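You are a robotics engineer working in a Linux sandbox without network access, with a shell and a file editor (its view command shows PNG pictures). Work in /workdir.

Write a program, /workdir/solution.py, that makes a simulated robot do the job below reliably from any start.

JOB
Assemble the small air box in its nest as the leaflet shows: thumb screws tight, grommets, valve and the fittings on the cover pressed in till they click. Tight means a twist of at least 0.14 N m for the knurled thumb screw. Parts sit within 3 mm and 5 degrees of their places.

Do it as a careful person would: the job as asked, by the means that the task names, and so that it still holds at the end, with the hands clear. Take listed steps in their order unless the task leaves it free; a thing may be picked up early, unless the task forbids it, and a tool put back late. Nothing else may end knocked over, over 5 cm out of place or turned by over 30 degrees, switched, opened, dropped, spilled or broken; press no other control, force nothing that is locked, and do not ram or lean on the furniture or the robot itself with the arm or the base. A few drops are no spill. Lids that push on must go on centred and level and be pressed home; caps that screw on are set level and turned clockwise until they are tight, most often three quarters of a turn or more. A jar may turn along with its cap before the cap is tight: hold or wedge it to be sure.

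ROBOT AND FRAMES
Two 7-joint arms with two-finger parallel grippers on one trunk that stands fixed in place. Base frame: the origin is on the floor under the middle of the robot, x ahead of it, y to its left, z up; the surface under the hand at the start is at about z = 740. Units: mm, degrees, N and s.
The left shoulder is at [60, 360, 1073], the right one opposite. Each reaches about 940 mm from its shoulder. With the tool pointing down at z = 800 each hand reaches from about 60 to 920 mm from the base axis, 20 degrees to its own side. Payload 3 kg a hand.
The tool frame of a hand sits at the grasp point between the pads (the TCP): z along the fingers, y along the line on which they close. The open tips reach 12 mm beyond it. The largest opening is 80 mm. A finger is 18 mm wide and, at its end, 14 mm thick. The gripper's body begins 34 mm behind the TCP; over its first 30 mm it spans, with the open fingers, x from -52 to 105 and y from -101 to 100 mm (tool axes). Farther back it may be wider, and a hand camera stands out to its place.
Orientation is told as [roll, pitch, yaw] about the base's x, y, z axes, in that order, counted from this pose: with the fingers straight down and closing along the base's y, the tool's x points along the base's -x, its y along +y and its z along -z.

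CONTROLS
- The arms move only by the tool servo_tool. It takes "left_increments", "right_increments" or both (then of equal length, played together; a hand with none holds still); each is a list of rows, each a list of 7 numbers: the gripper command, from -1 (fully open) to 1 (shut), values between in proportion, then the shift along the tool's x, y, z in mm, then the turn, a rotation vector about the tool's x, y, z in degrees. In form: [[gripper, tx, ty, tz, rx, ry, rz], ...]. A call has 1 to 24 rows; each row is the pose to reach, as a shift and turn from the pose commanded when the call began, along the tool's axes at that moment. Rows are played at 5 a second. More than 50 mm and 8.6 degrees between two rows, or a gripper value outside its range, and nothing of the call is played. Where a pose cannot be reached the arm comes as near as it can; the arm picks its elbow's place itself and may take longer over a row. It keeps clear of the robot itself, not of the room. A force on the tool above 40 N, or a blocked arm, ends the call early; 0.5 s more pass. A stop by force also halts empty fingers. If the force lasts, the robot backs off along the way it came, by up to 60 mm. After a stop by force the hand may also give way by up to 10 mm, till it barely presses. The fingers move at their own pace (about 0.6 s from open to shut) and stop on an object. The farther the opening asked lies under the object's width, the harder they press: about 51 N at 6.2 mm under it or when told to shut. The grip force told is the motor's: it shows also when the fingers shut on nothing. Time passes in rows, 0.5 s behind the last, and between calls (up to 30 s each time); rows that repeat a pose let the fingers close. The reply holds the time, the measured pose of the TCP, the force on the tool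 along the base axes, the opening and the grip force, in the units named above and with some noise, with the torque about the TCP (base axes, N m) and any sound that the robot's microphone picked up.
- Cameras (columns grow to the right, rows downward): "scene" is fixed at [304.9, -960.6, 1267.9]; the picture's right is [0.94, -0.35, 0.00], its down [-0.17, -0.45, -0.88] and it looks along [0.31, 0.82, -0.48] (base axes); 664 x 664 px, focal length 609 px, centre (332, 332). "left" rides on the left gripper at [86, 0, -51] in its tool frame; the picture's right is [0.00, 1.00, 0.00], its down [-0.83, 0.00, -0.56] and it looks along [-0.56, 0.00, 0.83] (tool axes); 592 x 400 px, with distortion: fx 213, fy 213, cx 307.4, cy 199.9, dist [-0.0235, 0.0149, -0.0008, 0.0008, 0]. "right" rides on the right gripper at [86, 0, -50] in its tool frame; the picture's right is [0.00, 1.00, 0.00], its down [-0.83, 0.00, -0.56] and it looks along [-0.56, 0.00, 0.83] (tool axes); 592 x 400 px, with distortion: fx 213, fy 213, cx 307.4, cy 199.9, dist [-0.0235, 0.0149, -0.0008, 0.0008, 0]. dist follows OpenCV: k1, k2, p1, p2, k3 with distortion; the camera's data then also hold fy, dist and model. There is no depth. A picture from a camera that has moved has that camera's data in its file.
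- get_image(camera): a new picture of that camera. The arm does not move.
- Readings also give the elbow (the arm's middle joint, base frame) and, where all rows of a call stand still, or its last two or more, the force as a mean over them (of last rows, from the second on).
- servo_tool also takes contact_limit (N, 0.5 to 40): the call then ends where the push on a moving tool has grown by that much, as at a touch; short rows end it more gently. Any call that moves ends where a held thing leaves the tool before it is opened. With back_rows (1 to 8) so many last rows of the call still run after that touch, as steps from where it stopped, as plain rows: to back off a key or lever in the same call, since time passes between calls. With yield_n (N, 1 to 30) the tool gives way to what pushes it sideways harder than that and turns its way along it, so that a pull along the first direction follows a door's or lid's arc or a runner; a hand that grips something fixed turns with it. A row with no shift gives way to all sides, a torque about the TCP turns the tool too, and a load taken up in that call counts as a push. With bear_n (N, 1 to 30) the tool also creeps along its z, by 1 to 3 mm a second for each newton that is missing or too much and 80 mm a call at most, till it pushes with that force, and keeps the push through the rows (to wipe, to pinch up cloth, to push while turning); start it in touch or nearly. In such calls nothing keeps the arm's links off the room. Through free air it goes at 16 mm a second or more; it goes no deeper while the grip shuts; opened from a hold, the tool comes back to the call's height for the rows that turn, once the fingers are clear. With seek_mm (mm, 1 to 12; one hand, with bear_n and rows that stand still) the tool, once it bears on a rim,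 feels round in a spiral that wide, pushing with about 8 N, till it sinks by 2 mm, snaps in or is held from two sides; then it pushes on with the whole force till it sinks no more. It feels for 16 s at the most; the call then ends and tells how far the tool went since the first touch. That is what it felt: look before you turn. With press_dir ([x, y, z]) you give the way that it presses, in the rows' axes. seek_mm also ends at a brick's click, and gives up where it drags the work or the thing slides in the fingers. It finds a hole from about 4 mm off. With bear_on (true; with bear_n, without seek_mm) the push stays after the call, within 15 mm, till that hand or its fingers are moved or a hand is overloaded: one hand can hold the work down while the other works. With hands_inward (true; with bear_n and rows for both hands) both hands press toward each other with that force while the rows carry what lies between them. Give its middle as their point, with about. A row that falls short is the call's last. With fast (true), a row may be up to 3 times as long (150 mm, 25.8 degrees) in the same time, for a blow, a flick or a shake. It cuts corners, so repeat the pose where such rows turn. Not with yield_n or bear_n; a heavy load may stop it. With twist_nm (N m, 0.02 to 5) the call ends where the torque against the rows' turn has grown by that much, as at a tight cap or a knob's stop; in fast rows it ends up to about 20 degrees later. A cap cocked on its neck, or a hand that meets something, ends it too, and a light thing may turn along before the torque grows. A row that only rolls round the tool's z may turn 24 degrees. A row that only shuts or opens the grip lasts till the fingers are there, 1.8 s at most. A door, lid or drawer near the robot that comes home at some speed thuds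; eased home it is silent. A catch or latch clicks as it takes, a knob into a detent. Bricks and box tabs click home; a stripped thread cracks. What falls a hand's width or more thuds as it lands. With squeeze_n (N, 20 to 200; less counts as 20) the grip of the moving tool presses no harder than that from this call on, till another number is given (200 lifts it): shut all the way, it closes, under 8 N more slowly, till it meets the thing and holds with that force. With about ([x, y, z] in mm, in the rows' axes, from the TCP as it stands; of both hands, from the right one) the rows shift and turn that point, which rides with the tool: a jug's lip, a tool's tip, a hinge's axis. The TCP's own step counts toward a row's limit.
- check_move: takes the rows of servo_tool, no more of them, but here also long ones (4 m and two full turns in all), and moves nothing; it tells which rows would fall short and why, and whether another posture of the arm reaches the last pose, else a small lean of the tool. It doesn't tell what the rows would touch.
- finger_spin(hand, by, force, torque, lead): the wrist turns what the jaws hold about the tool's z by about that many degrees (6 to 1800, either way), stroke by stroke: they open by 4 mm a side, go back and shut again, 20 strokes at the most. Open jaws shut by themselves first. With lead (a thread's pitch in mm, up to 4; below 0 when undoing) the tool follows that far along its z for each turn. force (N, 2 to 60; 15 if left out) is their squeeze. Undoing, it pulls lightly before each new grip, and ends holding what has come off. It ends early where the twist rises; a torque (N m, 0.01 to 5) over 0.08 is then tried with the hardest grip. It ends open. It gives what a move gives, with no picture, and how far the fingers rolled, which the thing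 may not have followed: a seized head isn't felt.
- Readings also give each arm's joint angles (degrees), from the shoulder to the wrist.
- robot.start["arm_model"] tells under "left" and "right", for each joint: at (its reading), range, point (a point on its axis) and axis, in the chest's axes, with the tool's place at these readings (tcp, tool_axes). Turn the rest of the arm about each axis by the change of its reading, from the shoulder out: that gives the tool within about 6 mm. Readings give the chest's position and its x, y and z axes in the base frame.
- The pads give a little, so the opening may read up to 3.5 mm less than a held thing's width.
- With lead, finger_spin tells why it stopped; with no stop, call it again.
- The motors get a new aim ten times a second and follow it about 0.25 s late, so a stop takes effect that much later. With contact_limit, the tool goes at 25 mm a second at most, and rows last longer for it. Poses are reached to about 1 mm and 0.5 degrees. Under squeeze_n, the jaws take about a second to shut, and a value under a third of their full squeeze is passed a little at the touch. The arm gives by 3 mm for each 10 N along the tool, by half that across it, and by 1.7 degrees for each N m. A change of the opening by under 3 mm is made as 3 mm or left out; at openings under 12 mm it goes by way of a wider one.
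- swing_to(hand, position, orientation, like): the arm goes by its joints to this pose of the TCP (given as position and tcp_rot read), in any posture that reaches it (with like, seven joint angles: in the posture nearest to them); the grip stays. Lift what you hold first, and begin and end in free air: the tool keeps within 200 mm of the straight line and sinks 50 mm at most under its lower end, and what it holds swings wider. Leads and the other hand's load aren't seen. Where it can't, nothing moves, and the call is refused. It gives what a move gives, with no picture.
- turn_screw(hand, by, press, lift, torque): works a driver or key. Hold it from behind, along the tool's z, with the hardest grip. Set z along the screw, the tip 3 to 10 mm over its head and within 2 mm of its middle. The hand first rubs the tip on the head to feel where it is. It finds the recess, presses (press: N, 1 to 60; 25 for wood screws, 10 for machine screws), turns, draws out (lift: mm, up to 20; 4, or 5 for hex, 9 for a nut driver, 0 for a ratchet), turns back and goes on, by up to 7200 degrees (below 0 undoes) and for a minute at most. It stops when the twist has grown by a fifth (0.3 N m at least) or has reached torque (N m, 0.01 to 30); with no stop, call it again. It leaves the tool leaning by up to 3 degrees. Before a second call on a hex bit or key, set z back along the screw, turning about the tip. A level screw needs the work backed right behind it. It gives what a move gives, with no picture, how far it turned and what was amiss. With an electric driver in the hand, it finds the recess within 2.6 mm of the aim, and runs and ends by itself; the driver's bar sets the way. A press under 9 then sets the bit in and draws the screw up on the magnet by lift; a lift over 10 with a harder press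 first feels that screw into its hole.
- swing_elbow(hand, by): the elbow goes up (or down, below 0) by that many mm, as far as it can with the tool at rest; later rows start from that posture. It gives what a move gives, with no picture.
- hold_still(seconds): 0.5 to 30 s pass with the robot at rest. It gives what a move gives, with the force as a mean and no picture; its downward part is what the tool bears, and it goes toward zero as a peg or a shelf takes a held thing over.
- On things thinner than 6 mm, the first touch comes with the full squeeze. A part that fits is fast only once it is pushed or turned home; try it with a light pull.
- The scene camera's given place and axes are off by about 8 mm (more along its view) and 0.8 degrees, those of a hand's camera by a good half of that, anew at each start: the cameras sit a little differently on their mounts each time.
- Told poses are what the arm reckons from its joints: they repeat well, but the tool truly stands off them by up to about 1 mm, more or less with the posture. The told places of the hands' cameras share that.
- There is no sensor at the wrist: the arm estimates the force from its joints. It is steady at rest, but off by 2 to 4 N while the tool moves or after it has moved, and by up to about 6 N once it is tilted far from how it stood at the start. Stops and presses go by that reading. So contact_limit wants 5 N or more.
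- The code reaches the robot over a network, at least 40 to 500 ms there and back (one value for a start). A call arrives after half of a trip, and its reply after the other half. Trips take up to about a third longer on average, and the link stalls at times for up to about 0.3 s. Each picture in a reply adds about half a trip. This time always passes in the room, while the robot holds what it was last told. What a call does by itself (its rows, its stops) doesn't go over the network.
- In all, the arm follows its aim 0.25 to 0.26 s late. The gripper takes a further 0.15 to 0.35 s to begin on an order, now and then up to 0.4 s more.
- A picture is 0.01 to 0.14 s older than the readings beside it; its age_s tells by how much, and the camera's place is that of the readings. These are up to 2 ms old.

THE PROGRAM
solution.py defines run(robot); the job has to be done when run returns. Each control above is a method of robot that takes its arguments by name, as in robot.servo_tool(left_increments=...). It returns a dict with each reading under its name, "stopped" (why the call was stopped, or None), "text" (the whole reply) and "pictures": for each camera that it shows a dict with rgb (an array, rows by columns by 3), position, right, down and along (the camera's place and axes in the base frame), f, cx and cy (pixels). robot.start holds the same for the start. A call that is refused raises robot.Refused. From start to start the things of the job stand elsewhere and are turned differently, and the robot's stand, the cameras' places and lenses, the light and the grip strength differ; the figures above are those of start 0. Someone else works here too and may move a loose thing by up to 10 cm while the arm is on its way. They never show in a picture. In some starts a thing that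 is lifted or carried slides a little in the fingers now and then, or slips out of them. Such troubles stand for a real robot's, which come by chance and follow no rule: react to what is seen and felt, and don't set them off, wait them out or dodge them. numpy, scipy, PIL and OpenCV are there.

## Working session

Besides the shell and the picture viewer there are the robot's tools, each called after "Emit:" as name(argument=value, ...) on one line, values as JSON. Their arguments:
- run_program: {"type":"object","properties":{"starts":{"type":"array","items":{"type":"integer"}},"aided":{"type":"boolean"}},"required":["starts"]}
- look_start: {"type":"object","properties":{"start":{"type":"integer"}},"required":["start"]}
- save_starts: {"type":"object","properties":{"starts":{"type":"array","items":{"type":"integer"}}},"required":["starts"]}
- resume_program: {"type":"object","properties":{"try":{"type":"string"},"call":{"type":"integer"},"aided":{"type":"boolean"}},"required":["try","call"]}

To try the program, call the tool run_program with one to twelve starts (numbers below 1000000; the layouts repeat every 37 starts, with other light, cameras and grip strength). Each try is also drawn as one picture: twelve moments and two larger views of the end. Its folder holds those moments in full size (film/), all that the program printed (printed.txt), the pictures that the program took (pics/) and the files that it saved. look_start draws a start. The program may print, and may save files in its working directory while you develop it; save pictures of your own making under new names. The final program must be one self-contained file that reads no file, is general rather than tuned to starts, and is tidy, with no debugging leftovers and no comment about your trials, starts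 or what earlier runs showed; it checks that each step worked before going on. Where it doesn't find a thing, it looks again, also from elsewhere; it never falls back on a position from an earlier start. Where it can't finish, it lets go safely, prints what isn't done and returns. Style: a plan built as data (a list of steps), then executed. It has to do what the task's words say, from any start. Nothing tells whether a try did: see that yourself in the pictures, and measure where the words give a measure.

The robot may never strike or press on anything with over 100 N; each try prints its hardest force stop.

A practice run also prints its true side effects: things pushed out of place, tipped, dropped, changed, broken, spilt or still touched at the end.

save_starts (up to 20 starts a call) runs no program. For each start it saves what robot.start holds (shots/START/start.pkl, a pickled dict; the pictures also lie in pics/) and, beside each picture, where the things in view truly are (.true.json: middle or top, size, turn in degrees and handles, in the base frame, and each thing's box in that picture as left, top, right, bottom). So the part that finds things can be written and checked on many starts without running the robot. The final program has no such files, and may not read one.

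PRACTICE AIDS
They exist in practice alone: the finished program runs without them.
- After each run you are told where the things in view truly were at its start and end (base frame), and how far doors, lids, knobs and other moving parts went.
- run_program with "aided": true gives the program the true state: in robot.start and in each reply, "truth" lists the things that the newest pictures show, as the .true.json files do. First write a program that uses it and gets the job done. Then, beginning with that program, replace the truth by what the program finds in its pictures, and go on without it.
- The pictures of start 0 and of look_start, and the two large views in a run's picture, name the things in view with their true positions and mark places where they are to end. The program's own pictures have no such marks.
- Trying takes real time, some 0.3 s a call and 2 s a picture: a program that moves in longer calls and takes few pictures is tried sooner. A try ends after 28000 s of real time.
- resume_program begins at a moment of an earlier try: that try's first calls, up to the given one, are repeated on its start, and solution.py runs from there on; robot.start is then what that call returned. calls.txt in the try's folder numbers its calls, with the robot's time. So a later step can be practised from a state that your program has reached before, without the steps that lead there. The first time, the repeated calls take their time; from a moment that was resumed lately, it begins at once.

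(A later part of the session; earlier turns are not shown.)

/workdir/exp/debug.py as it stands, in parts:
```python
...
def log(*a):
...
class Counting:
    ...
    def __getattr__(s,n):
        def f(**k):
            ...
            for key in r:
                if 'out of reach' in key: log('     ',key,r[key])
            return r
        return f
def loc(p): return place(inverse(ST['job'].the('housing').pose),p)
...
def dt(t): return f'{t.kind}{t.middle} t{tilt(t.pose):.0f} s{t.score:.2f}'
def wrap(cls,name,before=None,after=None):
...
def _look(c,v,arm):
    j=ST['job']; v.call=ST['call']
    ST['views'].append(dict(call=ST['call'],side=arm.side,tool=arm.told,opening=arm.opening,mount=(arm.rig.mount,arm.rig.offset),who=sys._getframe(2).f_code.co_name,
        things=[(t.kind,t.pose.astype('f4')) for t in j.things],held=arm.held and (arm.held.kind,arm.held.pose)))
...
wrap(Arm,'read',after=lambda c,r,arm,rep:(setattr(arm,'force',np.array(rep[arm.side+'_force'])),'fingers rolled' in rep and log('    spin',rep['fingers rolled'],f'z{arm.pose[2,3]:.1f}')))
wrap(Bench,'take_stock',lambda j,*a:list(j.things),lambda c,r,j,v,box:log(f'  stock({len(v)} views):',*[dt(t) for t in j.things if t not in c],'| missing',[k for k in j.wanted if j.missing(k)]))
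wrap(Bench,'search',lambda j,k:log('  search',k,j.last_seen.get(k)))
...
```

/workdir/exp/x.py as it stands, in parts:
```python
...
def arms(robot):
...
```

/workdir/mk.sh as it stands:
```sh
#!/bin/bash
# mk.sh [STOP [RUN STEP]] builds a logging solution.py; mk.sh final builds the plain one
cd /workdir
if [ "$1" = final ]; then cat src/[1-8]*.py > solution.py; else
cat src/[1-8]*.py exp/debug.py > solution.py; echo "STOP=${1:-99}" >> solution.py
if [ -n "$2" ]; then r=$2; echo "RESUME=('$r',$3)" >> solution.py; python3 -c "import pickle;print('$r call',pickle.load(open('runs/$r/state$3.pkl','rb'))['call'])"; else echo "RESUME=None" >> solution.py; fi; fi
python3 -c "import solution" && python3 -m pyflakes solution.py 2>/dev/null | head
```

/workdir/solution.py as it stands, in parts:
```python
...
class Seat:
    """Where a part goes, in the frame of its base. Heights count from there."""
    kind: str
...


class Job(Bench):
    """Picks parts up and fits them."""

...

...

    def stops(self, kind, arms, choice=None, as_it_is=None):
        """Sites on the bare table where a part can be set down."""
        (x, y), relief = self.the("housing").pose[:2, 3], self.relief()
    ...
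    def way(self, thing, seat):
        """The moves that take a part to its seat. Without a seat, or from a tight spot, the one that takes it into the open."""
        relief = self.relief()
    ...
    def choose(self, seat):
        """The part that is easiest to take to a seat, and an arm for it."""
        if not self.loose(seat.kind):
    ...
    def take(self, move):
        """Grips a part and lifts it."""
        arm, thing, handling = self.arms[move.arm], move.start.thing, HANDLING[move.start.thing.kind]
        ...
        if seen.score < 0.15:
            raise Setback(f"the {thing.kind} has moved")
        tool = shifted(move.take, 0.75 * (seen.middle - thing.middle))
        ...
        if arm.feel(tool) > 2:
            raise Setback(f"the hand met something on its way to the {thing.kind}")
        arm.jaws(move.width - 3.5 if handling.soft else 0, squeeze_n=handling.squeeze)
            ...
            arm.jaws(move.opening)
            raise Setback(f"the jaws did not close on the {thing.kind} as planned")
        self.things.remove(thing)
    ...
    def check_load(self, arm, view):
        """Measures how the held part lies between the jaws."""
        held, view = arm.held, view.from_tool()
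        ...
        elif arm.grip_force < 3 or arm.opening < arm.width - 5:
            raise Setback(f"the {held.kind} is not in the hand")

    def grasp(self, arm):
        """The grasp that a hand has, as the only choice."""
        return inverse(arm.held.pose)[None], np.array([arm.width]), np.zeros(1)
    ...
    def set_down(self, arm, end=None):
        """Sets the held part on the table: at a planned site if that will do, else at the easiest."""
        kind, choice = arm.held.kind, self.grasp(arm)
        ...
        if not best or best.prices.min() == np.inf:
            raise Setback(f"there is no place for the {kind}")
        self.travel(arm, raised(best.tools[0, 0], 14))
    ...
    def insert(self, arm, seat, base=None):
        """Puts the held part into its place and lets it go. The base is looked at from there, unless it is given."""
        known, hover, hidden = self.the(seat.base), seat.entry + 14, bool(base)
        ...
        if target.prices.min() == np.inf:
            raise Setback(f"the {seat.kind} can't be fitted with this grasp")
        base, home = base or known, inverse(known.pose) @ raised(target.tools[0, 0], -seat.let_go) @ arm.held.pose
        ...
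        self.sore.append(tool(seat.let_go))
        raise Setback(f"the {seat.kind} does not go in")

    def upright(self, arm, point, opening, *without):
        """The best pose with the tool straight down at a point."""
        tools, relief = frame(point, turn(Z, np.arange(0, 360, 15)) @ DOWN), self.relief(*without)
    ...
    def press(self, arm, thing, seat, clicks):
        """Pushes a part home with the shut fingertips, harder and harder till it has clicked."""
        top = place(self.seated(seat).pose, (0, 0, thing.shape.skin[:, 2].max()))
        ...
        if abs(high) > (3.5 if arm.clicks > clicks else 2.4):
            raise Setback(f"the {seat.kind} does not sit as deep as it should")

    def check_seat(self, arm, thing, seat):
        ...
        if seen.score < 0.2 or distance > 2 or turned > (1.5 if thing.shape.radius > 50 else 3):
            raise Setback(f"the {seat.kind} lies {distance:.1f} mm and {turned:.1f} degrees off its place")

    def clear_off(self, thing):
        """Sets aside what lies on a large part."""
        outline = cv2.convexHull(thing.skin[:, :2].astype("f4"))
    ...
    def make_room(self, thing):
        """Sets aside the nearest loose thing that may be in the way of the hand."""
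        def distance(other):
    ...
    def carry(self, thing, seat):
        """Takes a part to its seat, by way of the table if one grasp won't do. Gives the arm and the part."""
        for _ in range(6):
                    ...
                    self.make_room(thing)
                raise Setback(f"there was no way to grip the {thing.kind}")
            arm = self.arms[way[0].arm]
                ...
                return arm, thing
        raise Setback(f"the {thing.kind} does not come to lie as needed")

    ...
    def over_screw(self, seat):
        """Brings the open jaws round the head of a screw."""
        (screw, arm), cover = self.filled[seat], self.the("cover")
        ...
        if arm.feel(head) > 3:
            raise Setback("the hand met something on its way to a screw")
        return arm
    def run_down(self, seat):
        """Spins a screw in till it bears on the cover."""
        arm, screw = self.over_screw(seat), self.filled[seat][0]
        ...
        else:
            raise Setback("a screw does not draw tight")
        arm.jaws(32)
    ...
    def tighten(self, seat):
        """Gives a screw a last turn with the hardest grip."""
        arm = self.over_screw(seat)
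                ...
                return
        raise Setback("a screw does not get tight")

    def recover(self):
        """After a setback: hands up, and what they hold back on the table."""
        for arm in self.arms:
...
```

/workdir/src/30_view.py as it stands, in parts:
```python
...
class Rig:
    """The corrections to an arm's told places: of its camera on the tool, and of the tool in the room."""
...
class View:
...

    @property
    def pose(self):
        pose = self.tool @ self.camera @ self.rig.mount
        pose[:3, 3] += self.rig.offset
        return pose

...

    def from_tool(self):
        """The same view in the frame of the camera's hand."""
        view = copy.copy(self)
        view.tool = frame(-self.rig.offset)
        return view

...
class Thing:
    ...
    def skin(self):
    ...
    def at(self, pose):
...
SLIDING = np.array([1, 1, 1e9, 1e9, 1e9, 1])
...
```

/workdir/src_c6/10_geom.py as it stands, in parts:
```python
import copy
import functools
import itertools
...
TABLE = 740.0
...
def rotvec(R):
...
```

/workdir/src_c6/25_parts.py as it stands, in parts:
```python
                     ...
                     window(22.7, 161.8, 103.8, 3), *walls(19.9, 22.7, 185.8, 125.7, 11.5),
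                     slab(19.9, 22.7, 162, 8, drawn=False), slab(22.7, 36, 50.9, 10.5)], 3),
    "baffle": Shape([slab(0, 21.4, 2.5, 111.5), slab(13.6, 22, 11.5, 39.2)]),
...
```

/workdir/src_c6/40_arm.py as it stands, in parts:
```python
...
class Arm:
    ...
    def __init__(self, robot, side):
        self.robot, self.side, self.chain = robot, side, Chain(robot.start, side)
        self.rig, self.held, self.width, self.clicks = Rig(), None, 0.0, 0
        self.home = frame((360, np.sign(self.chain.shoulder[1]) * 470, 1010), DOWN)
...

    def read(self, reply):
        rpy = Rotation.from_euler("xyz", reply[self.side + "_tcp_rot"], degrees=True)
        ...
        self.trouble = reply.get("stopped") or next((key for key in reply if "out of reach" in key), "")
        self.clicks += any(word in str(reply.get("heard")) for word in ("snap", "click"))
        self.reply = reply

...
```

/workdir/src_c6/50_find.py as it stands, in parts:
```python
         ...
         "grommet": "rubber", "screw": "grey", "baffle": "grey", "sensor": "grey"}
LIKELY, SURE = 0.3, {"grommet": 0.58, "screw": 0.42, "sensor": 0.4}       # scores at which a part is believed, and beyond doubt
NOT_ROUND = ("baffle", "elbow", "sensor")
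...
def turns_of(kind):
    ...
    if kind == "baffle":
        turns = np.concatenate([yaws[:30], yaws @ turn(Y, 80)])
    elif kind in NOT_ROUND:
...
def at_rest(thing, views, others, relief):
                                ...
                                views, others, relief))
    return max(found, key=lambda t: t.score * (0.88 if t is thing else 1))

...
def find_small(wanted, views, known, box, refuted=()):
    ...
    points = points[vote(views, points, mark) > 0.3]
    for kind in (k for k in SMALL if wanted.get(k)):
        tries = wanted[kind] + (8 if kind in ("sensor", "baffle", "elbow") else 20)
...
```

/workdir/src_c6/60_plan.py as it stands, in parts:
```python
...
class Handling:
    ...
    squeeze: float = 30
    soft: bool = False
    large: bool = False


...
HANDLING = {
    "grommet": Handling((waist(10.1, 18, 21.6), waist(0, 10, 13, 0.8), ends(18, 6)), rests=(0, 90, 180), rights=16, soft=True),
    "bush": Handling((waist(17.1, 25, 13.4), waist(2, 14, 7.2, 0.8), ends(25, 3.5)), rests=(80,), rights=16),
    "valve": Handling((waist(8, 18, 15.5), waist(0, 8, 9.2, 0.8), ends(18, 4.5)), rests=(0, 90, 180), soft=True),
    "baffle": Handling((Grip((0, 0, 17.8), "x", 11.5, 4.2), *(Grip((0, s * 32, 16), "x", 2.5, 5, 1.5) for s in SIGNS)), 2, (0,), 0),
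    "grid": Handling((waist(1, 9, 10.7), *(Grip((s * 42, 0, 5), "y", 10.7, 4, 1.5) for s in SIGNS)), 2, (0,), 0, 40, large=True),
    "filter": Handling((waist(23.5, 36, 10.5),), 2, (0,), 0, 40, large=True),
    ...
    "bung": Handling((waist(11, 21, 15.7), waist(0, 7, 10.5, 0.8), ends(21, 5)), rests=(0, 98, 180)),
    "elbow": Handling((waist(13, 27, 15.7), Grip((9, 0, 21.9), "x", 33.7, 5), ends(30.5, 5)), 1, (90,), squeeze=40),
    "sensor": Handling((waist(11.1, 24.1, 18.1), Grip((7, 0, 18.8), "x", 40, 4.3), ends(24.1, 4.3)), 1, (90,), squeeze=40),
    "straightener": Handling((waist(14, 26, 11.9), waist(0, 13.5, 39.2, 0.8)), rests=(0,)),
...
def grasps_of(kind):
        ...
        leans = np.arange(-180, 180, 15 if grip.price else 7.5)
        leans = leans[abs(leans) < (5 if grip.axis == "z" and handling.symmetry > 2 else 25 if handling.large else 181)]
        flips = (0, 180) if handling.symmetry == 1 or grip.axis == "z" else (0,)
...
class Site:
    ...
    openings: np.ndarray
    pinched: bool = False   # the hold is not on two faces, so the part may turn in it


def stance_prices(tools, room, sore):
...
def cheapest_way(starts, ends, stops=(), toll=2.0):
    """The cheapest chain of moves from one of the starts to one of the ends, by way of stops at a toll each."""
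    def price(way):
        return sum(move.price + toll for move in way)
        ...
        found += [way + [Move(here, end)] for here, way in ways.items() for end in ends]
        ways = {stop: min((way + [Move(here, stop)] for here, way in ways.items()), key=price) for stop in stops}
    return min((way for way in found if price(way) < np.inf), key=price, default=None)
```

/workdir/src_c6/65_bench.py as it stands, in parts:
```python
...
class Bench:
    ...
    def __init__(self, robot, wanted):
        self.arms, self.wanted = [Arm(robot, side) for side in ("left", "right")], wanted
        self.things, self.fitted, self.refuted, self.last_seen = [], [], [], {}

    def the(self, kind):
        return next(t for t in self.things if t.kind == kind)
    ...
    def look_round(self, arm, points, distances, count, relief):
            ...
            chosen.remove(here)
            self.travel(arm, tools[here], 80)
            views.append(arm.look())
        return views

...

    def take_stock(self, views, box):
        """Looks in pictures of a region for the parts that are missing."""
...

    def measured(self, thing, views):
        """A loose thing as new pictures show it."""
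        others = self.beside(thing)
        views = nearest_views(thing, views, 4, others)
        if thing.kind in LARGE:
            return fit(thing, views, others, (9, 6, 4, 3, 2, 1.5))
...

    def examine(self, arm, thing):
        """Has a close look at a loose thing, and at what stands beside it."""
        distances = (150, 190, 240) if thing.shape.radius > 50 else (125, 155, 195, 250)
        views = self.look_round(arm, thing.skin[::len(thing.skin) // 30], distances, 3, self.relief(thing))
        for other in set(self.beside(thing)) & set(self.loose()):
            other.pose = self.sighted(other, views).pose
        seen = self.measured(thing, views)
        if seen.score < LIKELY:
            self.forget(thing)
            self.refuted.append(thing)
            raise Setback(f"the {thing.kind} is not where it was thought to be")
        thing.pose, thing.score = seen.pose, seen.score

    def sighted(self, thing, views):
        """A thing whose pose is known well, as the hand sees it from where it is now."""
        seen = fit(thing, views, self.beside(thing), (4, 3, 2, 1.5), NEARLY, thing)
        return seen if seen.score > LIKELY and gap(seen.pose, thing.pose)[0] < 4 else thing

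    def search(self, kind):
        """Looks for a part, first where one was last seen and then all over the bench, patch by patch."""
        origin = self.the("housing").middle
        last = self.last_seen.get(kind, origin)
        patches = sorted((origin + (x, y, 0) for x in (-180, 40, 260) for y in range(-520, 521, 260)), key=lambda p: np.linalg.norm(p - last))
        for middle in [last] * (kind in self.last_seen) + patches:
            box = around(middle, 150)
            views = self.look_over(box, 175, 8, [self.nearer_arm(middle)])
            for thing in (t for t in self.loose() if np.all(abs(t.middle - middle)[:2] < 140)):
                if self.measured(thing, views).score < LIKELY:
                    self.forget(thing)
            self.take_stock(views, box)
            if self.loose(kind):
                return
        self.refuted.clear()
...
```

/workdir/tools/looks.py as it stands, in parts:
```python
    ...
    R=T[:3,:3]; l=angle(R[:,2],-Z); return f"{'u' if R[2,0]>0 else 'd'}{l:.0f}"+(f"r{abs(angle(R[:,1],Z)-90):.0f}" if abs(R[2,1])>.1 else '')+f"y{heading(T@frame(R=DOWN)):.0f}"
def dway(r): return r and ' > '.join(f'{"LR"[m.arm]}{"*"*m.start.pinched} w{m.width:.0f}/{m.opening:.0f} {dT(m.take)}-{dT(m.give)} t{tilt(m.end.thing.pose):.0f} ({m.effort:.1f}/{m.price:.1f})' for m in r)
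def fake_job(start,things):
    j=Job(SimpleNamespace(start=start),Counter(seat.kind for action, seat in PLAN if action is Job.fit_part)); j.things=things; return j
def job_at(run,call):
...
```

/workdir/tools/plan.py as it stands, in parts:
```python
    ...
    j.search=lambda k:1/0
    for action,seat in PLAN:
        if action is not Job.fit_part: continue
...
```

```bash
cd /workdir && cp -r src src_c7 && python3 - <<'E'
import re
def sub(f,a,b,n=1):
    s=open('src/'+f).read(); assert s.count(a)>=1,(f,a); assert n!=1 or s.count(a)==1,(f,a,s.count(a)); open('src/'+f,'w').write(s.replace(a,b))
sub('10_geom.py','import copy\n','import contextlib\nimport copy\n')
sub('25_parts.py','''slab(19.9, 22.7, 162, 8, drawn=False), slab(22.7, 36, 50.9, 10.5)], 3),''','''slab(19.9, 24.4, 110, 50, drawn=False), slab(22.7, 36, 50.9, 10.5)], 3),''')
sub('30_view.py','''    def from_tool(self):
        """The same view in the frame of the camera's hand."""
        view = copy.copy(self)
        view.tool = frame(-self.rig.offset)
''','''    def from_tool(self, squash=1.0):
        """The same view in the frame of the camera's hand, whose jaws may squash things to a share of their width."""
        view = copy.copy(self)
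        view.tool = frame(-self.rig.offset, np.diag([1, squash, 1]))
''')
sub('40_arm.py','''self.rig, self.held, self.width, self.clicks = Rig(), None, 0.0, 0''','''self.rig, self.held, self.width, self.heard = Rig(), None, 0.0, set()''')
sub('40_arm.py','''        self.clicks += any(word in str(reply.get("heard")) for word in ("snap", "click"))
''','''        self.heard |= {word for word in ("snap", "click", "pop") if word in str(reply.get("heard"))}
''')
sub('40_arm.py','''    def read(self, reply):''','''    @property
    def clicked(self):
        return bool(self.heard & {"snap", "click"})

    def read(self, reply):''')
sub('50_find.py','''LIKELY, SURE = 0.3, {"grommet": 0.58, "screw": 0.42, "sensor": 0.4}       # scores at which a part is believed, and beyond doubt''',
'''LIKELY, CLEAR = 0.3, 0.44       # the scores at which a part is worth a close look, and at which that look bears it out
SURE = {"grommet": 0.58, "screw": 0.42, "sensor": 0.4}      # those at which no better one is sought, if not 0.5''')
sub('50_find.py','''        turns = np.concatenate([yaws[:30], yaws @ turn(Y, 80)])''','''        turns = yaws[:30]''')
sub('50_find.py','''    for kind in (k for k in SMALL if wanted.get(k)):''','''    for kind in (k for k in wanted if wanted[k]):''')
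sub('50_find.py','''(0.88 if t is thing else 1)''','''(0.83 if t is thing else 1)''')
sub('60_plan.py','''    soft: bool = False
    large: bool = False
''','''    squash: float = 0       # for soft parts: the share of their width to which the jaws close
    large: bool = False
    holes: tuple = ()       # where its underside comes to lie when it is stood in a hole of the trays
''')
sub('60_plan.py','rights=16, soft=True)','rights=16, squash=0.7)')
sub('60_plan.py','rests=(0, 90, 180), soft=True)','rests=(0, 90, 180), squash=0.76)')
sub('60_plan.py','''    "grid": Handling((waist(1, 9, 10.7), *(Grip((s * 42, 0, 5), "y", 10.7, 4, 1.5) for s in SIGNS)), 2, (0,), 0, 40, large=True),''',
'''    "grid": Handling((waist(1, 9, 10.7), *(Grip((s * 42, 0, 5), "y", 10.7, 4, 1.5) for s in SIGNS),
                      *(Grip((0, s * 53.8, 4.6), "y", 3.5, 4, 4) for s in SIGNS),
                      *(Grip((s * 27.9, t * 18, 4.5), "x", 2.5, 3.5, 4) for s in SIGNS for t in SIGNS)),
                     2, (0,), 0, 40, large=True),''')
sub('60_plan.py','''ends(30.5, 5)), 1, (90,), squeeze=40),''','''ends(30.5, 5)), 1, (90,), squeeze=40,
                      holes=((254, 185, 4.3), (-24, 142.3, 11.3), (-120, 142.3, 11.3))),''')
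sub('60_plan.py','''ends(24.1, 4.3)), 1, (90,), squeeze=40),''','''ends(24.1, 4.3)), 1, (0, 90), squeeze=40),''')
sub('60_plan.py','''else 25 if handling.large else 181)]''','''else 50 if handling.large else 181)]''')
sub('60_plan.py','''    pinched: bool = False   # the hold is not on two faces, so the part may turn in it
''','''    pinched: bool = False   # the hold is not on two faces, so the part may turn in it
    seat: object = None     # the seat that it is in, if it is in one
''')
sub('60_plan.py','''    """The cheapest chain of moves from one of the starts to one of the ends, by way of stops at a toll each."""''',
'''    """The cheapest chain of moves from one of the starts to one of the ends, by way of stops at a toll each.
    A stop is a pair of sites: for setting the part down, and for taking it up again."""''')
sub('60_plan.py','''        ways = {stop: min((way + [Move(here, stop)] for here, way in ways.items()), key=price) for stop in stops}''',
'''        ways = {up: min((way + [Move(here, down)] for here, way in ways.items()), key=price) for down, up in stops}''')

sub('65_bench.py','''            self.travel(arm, tools[here], 80)
            views.append(arm.look())
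''','''            with contextlib.suppress(Setback):
                self.travel(arm, tools[here], 80)
                views.append(arm.look())
''')
s=open('src/65_bench.py').read()
a=s.index('    def take_stock'); b=s.index('    def measured')
s=s[:a]+'''    def take_stock(self, views, box, first=None):
        """Looks in pictures of a region for the parts that are missing."""
        for kind in (k for k in LARGE if k in self.wanted and self.missing(k)):
            thing = find_large(kind, views, self.things)
            if thing and thing.score > LIKELY:
                self.things.append(thing)
        wanted = {k: self.missing(k) for k in sorted(SMALL, key=lambda k: k != first)}
        self.things += find_small(wanted, views, self.things, box, self.refuted)

'''+s[b:]
a=s.index('    def examine'); b=s.index('    def sighted')
s=s[:a]+'''    def examine(self, arm, thing):
        """Has a close look at a loose thing, and at what stands beside it. False if that doesn't bear it out."""
        distances = np.array((150, 190, 240) if thing.shape.radius > 50 else (125, 155, 195, 250))
        seen, views, least = thing, [], LIKELY if thing.kind in self.obscure or thing.kind in LARGE else CLEAR
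        for count, farther in ((3, 0), (4, 12)):
            views += self.look_round(arm, seen.skin[::len(seen.skin) // 30], distances + farther, count, self.relief(thing))
            seen = self.measured(thing, views)
            if not 0.25 < seen.score < CLEAR + 0.04:
                break
        for other in set(self.beside(thing)) & set(self.loose()):
            other.pose = self.sighted(other, views).pose
        if seen.score < least:
            self.forget(thing)
            self.refuted.append(thing)
            return False
        thing.pose, thing.score = seen.pose, seen.score
        return True

'''+s[b:]
a=s.index('    def search')
s=s[:a]+'''    def search(self, kind):
        """Looks for a part, first where one was last seen and then all over the bench. Pauses after each patch."""
        origin = self.the("housing").middle
        last = self.last_seen.get(kind, origin)
        patches = [origin + (x, y, 0) for x in (-180, 40, 260) for y in range(-520, 521, 260)]
        for middle in [last] * (kind in self.last_seen) + sorted(patches, key=lambda p: np.linalg.norm(p - last)):
            box = around(middle, 150)
            views = self.look_over(box, 175, 8, [self.nearer_arm(middle)])
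            for thing in (t for t in self.loose() if np.all(abs(t.middle - middle)[:2] < 140)):
                if self.measured(thing, views).score < (LIKELY if thing.kind in LARGE else CLEAR):
                    self.forget(thing)
            self.take_stock(views, box, kind)
            yield
'''
s=s.replace('''        self.things, self.fitted, self.refuted, self.last_seen = [], [], [], {}
''','''        self.things, self.fitted, self.refuted, self.last_seen = [], [], [], {}
        self.obscure = set()        # kinds of which the whole bench has shown no clear one
''')
s=s.replace('''        views = nearest_views(thing, views, 4, others)
        if thing.kind in LARGE''','''        views = nearest_views(thing, views, 5, others)
        if thing.kind in LARGE''')
open('src/65_bench.py','w').write(s)
E
cat > src/70_job.py <<'E'

# -------------------------------------------------------------------- the job

@dataclass(frozen=True, eq=False)
class Seat:
    """Where a part goes, in the frame of its base. Heights count from there."""
    kind: str
    base: str
    pose: np.ndarray
    entry: float            # the height at which the part meets the rim of its place
    let_go: float           # the height at which the jaws may open
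    push: float = 0         # the force with which it is pushed home
    rest: float = 0         # for parts that click in: the height at which they lie before that


def ring(radius, *angles):
    return [radius * turn(Z, a + b) @ X for a in angles for b in (0, 180)]


# The offsets from its aim at which a part is tried in its place, in rounds with a new look before each.
PECKS = ([0 * X] + ring(1.1, 0, 60, 120), [0 * X] + ring(1.9, 30, 90, 150), ring(0.7, 90) + ring(2.2, 0, 60, 120))


class Job(Bench):
    """Picks parts up and fits them."""

    def __init__(self, robot, wanted):
        super().__init__(robot, wanted)
        self.sore, self.filled, self.done, self.random = [], {}, set(), np.random.default_rng(0)

    def seated(self, seat, above=0.0):
        return Thing(seat.kind, SHAPES[seat.kind], raised(self.the(seat.base).pose @ seat.pose, above))

    def table_sites(self, kind, arms, choice=None, as_it_is=None):
        """Sites on the bare table where a part can be set down."""
        (x, y), relief = self.the("housing").pose[:2, 3], self.relief()
        return [site(thing, arms, relief, self.sore, choice, HANDLING[kind].rights, price)
                for spot in free_spots(kind, self.arms, relief, (x - 240, x + 100, y - 450, y + 450), 2)
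                for thing, price in resting(kind, spot, as_it_is)]

    def stops(self, kind):
        """Pairs of sites for setting a part down and taking it up again: on the table, or in a free hole of the trays."""
        relief = self.relief()
        stops = [(down, site(down.thing, self.arms, relief, self.sore)) for down in self.table_sites(kind, self.arms)]
        for hole, yaw in itertools.product(HANDLING[kind].holes, range(0, 360, 30)):
            seat = Seat(kind, "trays", flat(*hole, yaw), 8, 2)
            thing = self.seated(seat)
            if relief.at(thing.middle, 26) < thing.pose[2, 3] + seat.entry + 2:
                stop = site(thing, self.arms, relief, self.sore)
                stop.seat = seat
                stops.append((stop, stop))
        return stops

    def way(self, thing, seat, toll=2.0):
        """The moves that take a part to its seat. Without a seat, or from a tight spot, the one that takes it into the open."""
        relief = self.relief()
        start = [site(thing, self.arms, relief, self.sore)]
        ends = [site(self.seated(seat, seat.let_go), self.arms, relief, self.sore)] if seat else self.table_sites(thing.kind, self.arms)
        way = cheapest_way(start, ends)
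        if seat and not (way and way[0].price < 3 + toll):
            way = cheapest_way(start, ends, self.stops(thing.kind), toll)
        effort = way[0].effort if way else np.inf
        if effort > 5.5 and not HANDLING[thing.kind].large:
            tight = pinch(thing, self.arms, self.relief(thing), self.sore, self.random)
            if tight.prices.min() + 2.5 < effort:
                return cheapest_way([tight], self.table_sites(thing.kind, self.arms, tight.grasps, thing.pose[:3, :3])) or way
        return way

    def choose(self, seat):
        """The part that is easiest to take to a seat, and an arm for it."""
        relief = self.relief()
        end = site(self.seated(seat, seat.let_go), self.arms, relief)
        moves = [Move(site(thing, self.arms, relief, self.sore), end) for thing in self.loose(seat.kind)]
        move = min(moves, key=lambda m: min(m.price, m.start.prices.min() + 6, 99) - 3 * m.start.thing.score)
        return move.start.thing, self.arms[move.arm] if move.price < np.inf else self.nearer_arm(move.start.thing.middle)

    def find(self, seat):
        """The part for a seat, seen from close by. One in doubt is taken only if the whole bench shows no better."""
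        for _ in range(2):
            for _ in itertools.chain([None], self.search(seat.kind)):
                while self.loose(seat.kind):
                    thing, arm = self.choose(seat)
                    if self.examine(arm, thing):
                        return thing
            self.refuted.clear()
            self.obscure.add(seat.kind)
        raise Setback(f"no {seat.kind} is to be seen")

    def grip(self, arm, kind, width):
        """Closes the jaws on a part. False if they don't meet it at about that width."""
        handling = HANDLING[kind]
        arm.jaws(handling.squash * width, squeeze_n=handling.squeeze)
        return arm.grip_force > 3.5 and arm.opening < width + 2.5 and (handling.squash or arm.opening > max(width - 4.5, 0.6))

    def take(self, move):
        """Grips a part and lifts it."""
        arm, thing = self.arms[move.arm], move.start.thing
        self.travel(arm, raised(move.take, 35), move.opening)
        seen = fit(thing, [arm.look()], self.beside(thing), (5, 3, 2, 1.5), SLIDING, thing)
        if seen.score < 0.15:
            raise Setback(f"the {thing.kind} has moved")
        tool = shifted(move.take, 0.75 * (seen.middle - thing.middle))
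        self.sore.append(tool)
        arm.settle(raised(tool, 28))
        if arm.feel(tool) > 2:
            raise Setback(f"the hand met something on its way to the {thing.kind}")
        as_planned = self.grip(arm, thing.kind, move.width)
        if not (as_planned or move.start.pinched and arm.opening > 3 and arm.grip_force > 3.5):
            arm.jaws(move.opening)
            raise Setback(f"the jaws did not close on the {thing.kind} as planned")
        self.things.remove(thing)
        arm.held = thing.at(shifted(inverse(move.grasp), (tool - arm.pose)[2, 3] * arm.pose[2, :3]))
        arm.width, arm.gripped = move.width if as_planned else arm.opening + 1, arm.opening
        arm.heard -= {"snap", "click"}
        arm.move(raised(arm.pose, 35), speed=70)
        self.check_load(arm, arm.look())
        self.sore.pop()
        return arm

    def check_load(self, arm, view):
        """Measures how the held part lies between the jaws."""
        held = arm.held
        slides = [held.pose] + [shifted(held.pose, d * way) for d in (-3, 3, 7) for way in (Z, -arm.pose[2, :3])] \
            + [twisted(held.pose, turn(Y, a), 7 * Z) for a in (-14, 14)]
        squashes = [1] + [(arm.opening + 1) / arm.width] * bool(HANDLING[held.kind].squash)
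        fits = [fit(held.at(T), [view.from_tool(squash)], (), (4, 3, 2, 1.5), IN_JAWS, held.at(T))
                for T in slides for squash in squashes]
        best = max(fits, key=lambda t: t.score * (1.2 if t in fits[:len(squashes)] else 1))
        felt = arm.grip_force > 2 and arm.opening > max(arm.gripped - 3, 0.6)
        if best.score > (0.2 if felt else 0.4):
            arm.held = best
        elif not felt:
            raise Setback(f"the {held.kind} is not in the hand")

    def grasp(self, arm):
        """The grasp that a hand has, as the only choice."""
        return inverse(arm.held.pose)[None], np.array([arm.width]), np.zeros(1)

    def release(self, arm, opening):
        thing, arm.held = arm.held.at(arm.pose @ arm.held.pose), None
        self.things.append(thing)
        arm.jaws(opening)
        arm.move(raised(arm.pose, 25), speed=70)
        return thing

    def set_down(self, arm, end=None):
        """Sets the held part on the table: at a planned site if that will do, else at the easiest."""
        kind, choice = arm.held.kind, self.grasp(arm)
        sites = [site(end.thing, [arm], self.relief(), self.sore, choice, HANDLING[kind].rights)] if end else []
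        if not sites or sites[0].prices.min() > 8:
            sites += self.table_sites(kind, [arm], choice, (arm.pose @ arm.held.pose)[:3, :3])
        best = min(sites, key=lambda s: s.prices.min(), default=None)
        if not best or best.prices.min() == np.inf:
            raise Setback(f"there is no place for the {kind}")
        self.travel(arm, raised(best.tools[0, 0], 14))
        arm.feel(raised(best.tools[0, 0], -2))
        return self.release(arm, best.openings[0, 0])

    def insert(self, arm, seat, base=None):
        """Puts the held part into its place and lets it go. The base is looked at from there, unless it is given."""
        known, hover, hidden = self.the(seat.base), seat.entry + 14, bool(base)
        target = site(self.seated(seat, seat.let_go), [arm], self.relief(), self.sore, choice=self.grasp(arm))
        if target.prices.min() == np.inf:
            raise Setback(f"the {seat.kind} can't be fitted with this grasp")
        base, home = base or known, inverse(known.pose) @ raised(target.tools[0, 0], -seat.let_go) @ arm.held.pose
        shallow = seat.rest > seat.entry - 4        # its height doesn't tell whether it is in: that has to be felt for

        def tool(above, aside=0 * X):
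            return shifted(base.pose @ home @ inverse(arm.held.pose), above * Z + turn(Z, heading(target.tools[0, 0])) @ aside)

        def high():
            return arm.pose[2, 3] - tool(0)[2, 3]

        self.travel(arm, tool(hover))
        for pecks in PECKS:
            for _ in range(3):
                view = arm.look()
                self.check_load(arm, view)
                base = base if hidden else self.sighted(known, [view])
                miss = gap(arm.pose, tool(hover))
                arm.settle(tool(hover))
                if miss[0] < 1.5 and miss[1] < 2:
                    break
            for aside in [0 * X] if shallow else pecks:
                arm.settle(tool(high(), aside))
                arm.feel(tool(seat.let_go - 1.5, aside))
                if shallow and high() > seat.let_go + 1.5:
                    arm.bear(20, 3, seek_mm=3)
                if high() < seat.let_go + 2 or shallow and "sank" in arm.trouble and high() < seat.entry + 1:
                    return self.release(arm, target.openings[0, 0])
                arm.move(raised(arm.pose, max(seat.entry + 3 - high(), 3)))
            arm.move(tool(hover), speed=70)
        self.sore.append(tool(seat.let_go))
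        raise Setback(f"the {seat.kind} does not go in")

    def check_seat(self, arm, thing, seat):
        """Looks how a part lies on its base, and gives the pose that it should have."""
        views = self.look_round(arm, thing.skin[::len(thing.skin) // 30], (140, 180, 230), 3, self.relief(thing))
        base, seen = self.the(seat.base), fit(thing, views, self.beside(thing))
        if seen.score < 0.2:
            raise Setback(f"the {seat.kind} is not in its place")
        thing.pose, symmetry = base.pose @ inverse(self.sighted(base, views).pose) @ seen.pose, HANDLING[seat.kind].symmetry
        return min((self.seated(seat).pose @ flat(0, 0, 0, k * 360 / symmetry) for k in range(symmetry)),
                   key=lambda pose: gap(pose, thing.pose)[1])

    def align(self, arm, thing, seat):
        """Checks a part that has just been let go. One that nothing guides is gripped again and shifted till it lies true."""
        tool, opening = raised(arm.pose, -25), arm.opening
        for last in (seat.kind not in ("filter", "cover"), False, False, True):
            goal = self.check_seat(arm, thing, seat)
            distance, turned = gap(thing.pose, goal)
            fault = np.linalg.norm((place(goal, thing.shape.skin) - thing.skin)[:, :2], axis=1).max()
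            if last or fault < 0.8 or distance > 4 or tilt(thing.pose) > 1.2:
                break
            self.travel(arm, raised(tool, 25), opening)
            arm.settle(raised(tool, 25))
            if arm.feel(tool) > 2 or not self.grip(arm, thing.kind, arm.width):
                arm.jaws(opening)
                raise Setback(f"the {thing.kind} could not be gripped again")
            tool = shifted(twisted(arm.pose, turn(Z, heading(goal) - heading(thing.pose)), thing.pose[:3, 3]),
                           (goal - thing.pose)[:3, 3] * (1, 1, 0))
            arm.move(raised(arm.pose, 1.5))
            arm.settle(raised(tool, 1.5))
            arm.settle(tool)
            arm.jaws(opening)
            arm.move(raised(tool, 25), speed=70)
        if distance > 2 or turned > (1.5 if thing.shape.radius > 50 else 4):
            raise Setback(f"the {seat.kind} lies {distance:.1f} mm and {turned:.1f} degrees off its place")

    def set_aside(self, thing):
        if self.examine(self.nearer_arm(thing.middle), thing):
            self.carry(thing, None)

    def clear_off(self, thing):
        """Sets aside what lies on a large part."""
        outline = cv2.convexHull(thing.skin[:, :2].astype("f4"))
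        for rider in (t for t in self.loose() if t.kind in SMALL):
            if max(cv2.pointPolygonTest(outline, tuple(p[:2]), True) for p in rider.skin[::5]) > 1:
                self.set_aside(rider)

    def make_room(self, thing):
        """Sets aside the nearest loose thing that may be in the way of the hand."""
        def distance(other):
            return np.linalg.norm(other.skin - thing.middle, axis=1).min()

        for other in sorted((t for t in self.loose() if t is not thing and distance(t) < 110), key=distance):
            if self.way(other, None):
                return self.set_aside(other)

    def carry(self, thing, seat):
        """Takes a part to its seat, by way of the table if one grasp won't do. Gives the arm and the part."""
        for toll in range(2, 14, 2):
            way = self.way(thing, seat, toll)
            if not way:
                if seat:
                    self.make_room(thing)
                raise Setback(f"there was no way to grip the {thing.kind}")
            arm, end = self.arms[way[0].arm], way[0].end
            if seat and len(way) == 1 and not way[0].start.pinched:
                base = None
                if seat.kind in LARGE:      # it will hide its base, so that is looked at first
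                    self.travel(arm, raised(way[0].give, 60), 80)
                    base = self.sighted(self.the(seat.base), [arm.look()])
                return arm, self.insert(self.take(way[0]), seat, base)
            thing = self.insert(self.take(way[0]), end.seat) if end.seat else self.set_down(self.take(way[0]), end)
            if not self.examine(self.arms[way[len(way) > 1].arm], thing) and seat:
                raise Setback(f"the {thing.kind} is not where it was set down")
            if not seat:
                return arm, thing
        raise Setback(f"the {thing.kind} does not come to lie as needed")

    def fit_part(self, seat):
        """Finds a part and puts it in its place."""
        thing = self.find(seat)
        if thing.kind in LARGE:
            self.clear_off(thing)
        arm, thing = self.carry(thing, seat)
        if not seat.push and seat.kind != "screw":
            self.align(arm, thing, seat)
        self.fitted.append(thing)
        self.filled[seat] = thing, arm

    def unfit(self, seat, why):
        """Takes note that a part is not in its place after all."""
        self.fitted.remove(self.filled.pop(seat)[0])
        self.done -= {step for step in self.done if seat in step}
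        return Setback(why)

    def upright(self, arm, point, opening, *without):
        """The best pose with the tool straight down at a point."""
        tools, relief = frame(point, turn(Z, np.arange(0, 360, 15)) @ DOWN), self.relief(*without)
        postures, room = arm.chain.solve(np.concatenate([tools, [arm.pose]]))
        prices = relief.crowding(tools, BODY, BODY_GRADES) + relief.crowding(tools, finger_points(opening), FINGER_GRADES) \
            + abs(postures[:-1] - postures[-1]).max(1) / 300 + 5 * (1 - room[:-1] / 40).clip(0) ** 2
        return tools[np.argmin(prices)]

    def press(self, seat):
        """Pushes a part home with the shut fingertips, harder and harder till it has clicked."""
        (thing, arm), home = self.filled[seat], self.seated(seat)
        top = place(home.pose, (0, 0, thing.shape.skin[:, 2].max()))
        if self.relief(thing).at(top) > top[2]:     # it has since been built over
            return
        tool = self.upright(arm, top + TIP * Z, 0, thing)
        self.travel(arm, raised(tool, seat.entry + 5), 0)
        high = arm.feel(raised(tool, -4)) - 4
        if -3 < high < seat.rest + 3:
            arm.bear(seat.push, 8)
            for pace in (1, 2.5, 4.5) if seat.rest else ():
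                if not arm.clicked or arm.pose[2, 3] - tool[2, 3] > 3:
                    arm.bear(15)
                    arm.play([raised(arm.pose, -depth) for depth in np.arange(pace, 16, pace)])
                    arm.bear(8)
            high = arm.pose[2, 3] - tool[2, 3]
        arm.move(raised(tool, 25), speed=70)
        if abs(high) > (3.5 if seat.rest and arm.clicked else 2.4):
            raise self.unfit(seat, f"the {seat.kind} does not sit as deep as it should")
        thing.pose = home.pose

    def over_screw(self, seat):
        """Brings the open jaws round the head of a screw."""
        (screw, arm), cover = self.filled[seat], self.the("cover")
        head = inverse(cover.pose) @ self.upright(arm, place(screw.pose, (0, 0, 43.5)), 32, screw)
        self.travel(arm, raised(cover.pose @ head, 30), 32)
        head = self.sighted(cover, [arm.look()]).pose @ head
        arm.settle(raised(head, 18))
        if arm.feel(head) > 3:
            raise Setback("the hand met something on its way to a screw")
        return arm

    def run_down(self, seat):
        """Spins a screw in till it bears on the cover."""
        screw = self.filled[seat][0]
        screw.pose = self.seated(seat).pose
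        arm = self.over_screw(seat)
        if not self.grip(arm, "screw", 21.3):
            arm.jaws(32)
            raise self.unfit(seat, "a screw does not stand in its hole")
        arm.jaws(32)
        for _ in range(4):
            arm.read(arm.robot.finger_spin(hand=arm.side, by=1800, force=15, torque=0.18, lead=0.8))
            if "twist" in arm.trouble:
                break
        else:
            raise Setback("a screw does not draw tight")
        arm.jaws(32)
        screw.pose = self.seated(seat, -5.5).pose

    def tighten(self, seat):
        """Gives a screw a last turn with the hardest grip."""
        arm = self.over_screw(seat)
        for _ in range(6):
            start = arm.pose
            arm.jaws(0, squeeze_n=200)
            arm.play([start @ flat(0, 0, 0, a) for a in range(3, 46, 3)], twist_nm=0.3)
            tight = bool(arm.trouble)
            if tight:
                arm.play([arm.pose @ flat(0, 0, 0, a) for a in range(3, 19, 3)])
            arm.jaws(32)
            arm.move(start)
            if tight:
                return
        raise Setback("a screw does not get tight")

    def hands_clear(self):
        for arm in self.arms:
            self.park(arm)

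    def recover(self):
        """After a setback: hands up, and what they hold back on the table."""
        for arm in self.arms:
            if arm.held:
                try:
                    arm.play(between(arm.pose, raised(arm.pose, 20), 14))
                    self.check_load(arm, arm.look())
                    self.set_down(arm)
                except Setback:
                    if arm.held:
                        self.last_seen[arm.held.kind], arm.held = place(arm.pose, arm.held.middle), None
                        self.refuted.clear()
            if arm.pose[2, 3] < TABLE + 160:
                arm.play(between(arm.pose, raised(arm.pose, 30), 14))
E
cat > src/80_run.py <<'E'

# ------------------------------------------------------------------- the plan

def steps(seats, *actions):
    return [(action, seat) for seat in seats for action in actions]


GROMMETS = [Seat("grommet", "housing", flat(*ear, 17), entry=7.8, let_go=3, push=30, rest=1.5) for ear in EARS]
BUSHES = [Seat("bush", "housing", flat(*ear, 18.5), entry=16.9, let_go=7, push=25) for ear in EARS]
BAFFLE = Seat("baffle", "housing", flat(-18, 0, 11), entry=22.3, let_go=1)
VALVE = Seat("valve", "housing", flat(*VALVE_BOSS, 12), entry=7.3, let_go=1, push=30, rest=5.1)
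GRID = Seat("grid", "housing", flat(0, 0, 33.7), entry=28.3, let_go=1)
FILTER = Seat("filter", "housing", flat(0, 0, 44), entry=18, let_go=1)
COVER = Seat("cover", "housing", flat(0, 0, 63.1), entry=4.5, let_go=0.5)
SCREWS = [Seat("screw", "cover", flat(*LUGS[k], -0.6), entry=10.6, let_go=4.5) for k in (0, 3, 1, 2)]
FITTINGS = [Seat("bung", "cover", flat(*BUNG_BOSS, 24), entry=7.5, let_go=2, push=30, rest=5.6),
            Seat("elbow", "cover", flat(*ELBOW_BOSS, 24, 180), entry=7.5, let_go=2, push=30, rest=5.6),
            Seat("sensor", "cover", flat(*SENSOR_BOSS, 25.1, -90), entry=6.6, let_go=2, push=30, rest=4.5),
            Seat("straightener", "cover", flat(*TUBE, 43.9), entry=13.7, let_go=2, push=8),
            Seat("cap", "cover", flat(*TUBE, 48.1), entry=9.5, let_go=2, push=30, rest=1.3)]

PLAN = [
    (Job.survey,),
    *steps(GROMMETS + BUSHES, Job.fit_part, Job.press),
    *steps([BAFFLE], Job.fit_part),
    *steps([VALVE], Job.fit_part, Job.press),
    *steps([GRID, FILTER, COVER], Job.fit_part),
    *steps(SCREWS, Job.fit_part, Job.run_down),
    *steps(SCREWS, Job.tighten),
    *steps(FITTINGS, Job.fit_part, Job.press),
    (Job.hands_clear,),
]
ATTEMPTS = 10


def attempt(job, action, *seat):
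    """Carries out a step, or else recovers from the setback. After a pop, all that was pressed in is pressed again."""
    try:
        action(job, *seat)
        job.done.add((action, *seat))
    except (Setback, job.arms[0].robot.Refused) as setback:
        print(f"{action.__name__}: {setback}")
        job.recover()
    for arm in (arm for arm in job.arms if "pop" in arm.heard):
        arm.heard.remove("pop")
        job.done -= {step for step in job.done if Job.press in step}


def run(robot):
    job, tries = Job(robot, Counter(step[1].kind for step in PLAN if Job.fit_part in step)), Counter()
    while (to_do := [step for step in PLAN if step not in job.done]) and tries[to_do[0]] < ATTEMPTS:
        tries[to_do[0]] += 1
        attempt(job, *to_do[0])
    if to_do:
        attempt(job, Job.hands_clear)
        print("Not done:", ", ".join(" ".join([action.__name__] + [s.kind for s in seat]) for action, *seat in to_do[:-1]))
    else:
        print("The air box is assembled.")
E
sed -i 's/self.rig, self.held, self.width, self.heard = Rig(), None, 0.0, set()/self.rig, self.heard = Rig(), set()\n        self.held, self.width, self.gripped = None, 0.0, 0.0     # also how wide it is there, and the opening that held it/' src/40_arm.py
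python3 - <<'E'
s=open('/workdir/exp/debug.py').read()
a=s.index("wrap(Bench,'take_stock'")
s=s[:a]+'''wrap(Bench,'take_stock',lambda j,*a:list(j.things),lambda c,r,j,v,*a:log(f'  stock({len(v)} views):',*[dt(t) for t in j.things if t not in c],'| missing',[k for k in j.wanted if j.missing(k)]))
wrap(Bench,'look_over',lambda j,box,*a:log('  look over',np.round(box)))
wrap(Bench,'measured',after=lambda c,r,j,t,v:log('  measured',dt(r),'local',loc(r.middle),'moved %.1f %.0f'%(np.linalg.norm(r.middle-t.middle),angle(r.pose[:3,2],t.pose[:3,2])),f'(was s{t.score:.2f})'))
wrap(Bench,'examine',after=lambda c,r,j,arm,t:r or log('  REFUTED',dt(t)))
wrap(Bench,'sighted',after=lambda c,r,j,t,v:t.kind in('housing','cover','trays') and log(f'    sighted {t.kind} {(r.pose-t.pose)[:3,3]} {heading(r.pose)-heading(t.pose):.1f} s{r.score:.2f} n{len(v)}' if r is not t else f'    sighted {t.kind} FAILED'))
wrap(Job,'way',after=lambda c,r,j,*a:log('  way',r and ' > '.join(f'{"LR"[m.arm]}{"*"*m.start.pinched} w{m.width:.0f}/{m.opening:.0f} {dT(m.take)}-{dT(m.give)} t{tilt(m.end.thing.pose):.0f}{"H"*bool(m.end.seat)} ({m.effort:.1f}/{m.price:.1f})' for m in r)))
wrap(Job,'check_load',lambda j,arm,v:arm.held,lambda c,r,j,arm,v:log(f'    load {arm.held.middle-c.middle} {rotvec(arm.held.pose[:3,:3]@c.pose[:3,:3].T)}',f's{arm.held.score:.2f}' if arm.held is not c else 'NOFIT',f'w{arm.opening} gf{arm.grip_force}'))
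wrap(Job,'grip',after=lambda c,r,j,arm,k,w:log(f'    grip {bool(r)} w{arm.opening}/{w:.1f} gf{arm.grip_force}'))
wrap(Job,'insert',lambda j,arm,s,b=None:log('  insert'))
wrap(Job,'set_down',lambda j,*a:log('  set_down'))
wrap(Job,'release',after=lambda c,r,j,*a:log('  released at',loc(r.pose[:3,3]),'tilt %.1f'%tilt(r.pose)))
wrap(Job,'check_seat',after=lambda c,r,j,arm,t,s:log('  seat',(inverse(j.seated(s).pose)@t.pose)[:3,3],'tilt %.1f yaw %.2f'%(tilt(t.pose),heading(inverse(r)@t.pose))))
def _play(c,r,arm,poses,*a,**k):
    if sys._getframe(2).f_code.co_name=='tighten': log(f'    turn {heading(c)-heading(arm.pose):.0f} tz{-arm.torque[2]:.2f} gf{arm.grip_force}')
wrap(Arm,'play',lambda arm,*a,**k:arm.pose,_play)
wrap(Arm,'jaws',after=lambda c,r,arm,o,**k:sys._getframe(2).f_code.co_name=='tighten' and log(f'    jaws {o} tz{-arm.torque[2]:.2f}'))
_print=print
def print(*a,**k):
    if 'file' not in k: log('!!',*a)
    _print(*a,**k)
SEATS=list(dict.fromkeys(s[1] for s in PLAN if len(s)>1))
def state(j):
    ix=j.things.index
    return dict(things=[(t.kind,t.pose,t.score) for t in j.things],fitted=[ix(t) for t in j.fitted],seats=[(SEATS.index(s),ix(t),j.arms.index(a)) for s,(t,a) in j.filled.items()],mounts=[(a.rig.mount,a.rig.offset) for a in j.arms],sore=j.sore,last=j.last_seen,call=ST['call'],start=ST['start'],done=[PLAN.index(s) for s in j.done],heard=[a.heard for a in j.arms])
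def restore(j,d):
    if 'seats' not in d:
        old=[*range(11),11,11,12,12,13,13,14,14,11,12,13,14,*range(15,20)]; d['seats']=[(old[s],t,a) for s,t,a in d['filled']]; full=[SEATS[s[0]] for s in d['seats']]
        d['done']=[0]+[n for n,s in enumerate(PLAN) if s[-1] in full and (s[0] is not Job.tighten or RESUME[1]>22)]
    j.things=[Thing(k,SHAPES[k],T,s) for k,T,s in d['things']]; j.fitted=[j.things[i] for i in d['fitted']]; j.filled={SEATS[s]:(j.things[t],j.arms[a]) for s,t,a in d['seats']}; j.last_seen=d['last']; j.done={PLAN[n] for n in d['done']}
    for a,m,h in zip(j.arms,d['mounts'],d.get('heard',[set(),set()])): a.rig.mount,a.rig.offset=m; a.heard=h
def run(robot):
    d=RESUME and pickle.load(open(f'/workdir/runs/{RESUME[0]}/state{RESUME[1]}.pkl','rb'))
    if d: robot.start={**d['start'],**robot.start}; ST['call']=d['call']
    ST['start']={k:v for k,v in robot.start.items() if k not in('pictures','truth')}
    job=Job(Counting(robot),Counter(step[1].kind for step in PLAN if Job.fit_part in step)); ST['job']=job; tries=Counter()
    if d: restore(job,d)
    while (to_do:=[s for s in PLAN if s not in job.done]) and tries[to_do[0]]<ATTEMPTS:
        step=to_do[0]; n=PLAN.index(step); tries[step]+=1
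        if n>=STOP or os.path.exists('stop') or os.path.exists('../stop'): break
        if n and not os.path.exists(f'state{n}.pkl'): job.arms[0].play([job.arms[0].pose]); pickle.dump(state(job),open(f'state{n}.pkl','wb'))
        log(f'STEP {n} {step[0].__name__} {step[-1].kind if len(step)>1 else ""} try {tries[step]} cpu {time.process_time():.0f}'); attempt(job,*step)
        if n==0: log('leaflet',[(loc(t.pose[:3,3]),round(t.score,2)) for t in job.things if t.kind=='leaflet'],'mounts',*[(a.rig.mount[:3,3],rotvec(a.rig.mount[:3,:3]),a.rig.offset) for a in job.arms])
    if to_do: attempt(job,Job.hands_clear)
    print(f'FAILED at {n}' if to_do else 'DONE',f't={job.arms[1].reply["t"]:.0f} cpu={time.process_time():.0f} mem={resource.getrusage(0).ru_maxrss/1e3:.0f}')
'''
s=s.replace("""                if 'out of reach' in key: log('     ',key,r[key])
""","""                if 'out of reach' in key: log('     ',key,r[key],r.get(key.split()[0]+'_joint angles'))
            for side in ('left','right'):
                q=r.get(side+'_joint angles')
                if q is not None and (abs(q[2])>45)!=ST.get(side,False): ST[side]=abs(q[2])>45; log('      posture',side,q)
""")
s=s.replace("    ST['views'].append(dict(call","    ST['views'].append(dict(told=arm.told,call").replace("told=arm.told,call","call")
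open('/workdir/exp/debug.py','w').write(s)
E
sed -i 's/Counter(seat.kind for action, seat in PLAN if action is Job.fit_part)/Counter(s[1].kind for s in PLAN if Job.fit_part in s)/; s/t{tilt(m.end.thing.pose):.0f} (/t{tilt(m.end.thing.pose):.0f}{"H"*bool(m.end.seat)} (/' tools/looks.py
sed -i 's/for action,seat in PLAN:/for action,seat in PLAN[1:-1]:/' tools/plan.py; ./mk.sh
```

```text
(no output)
```

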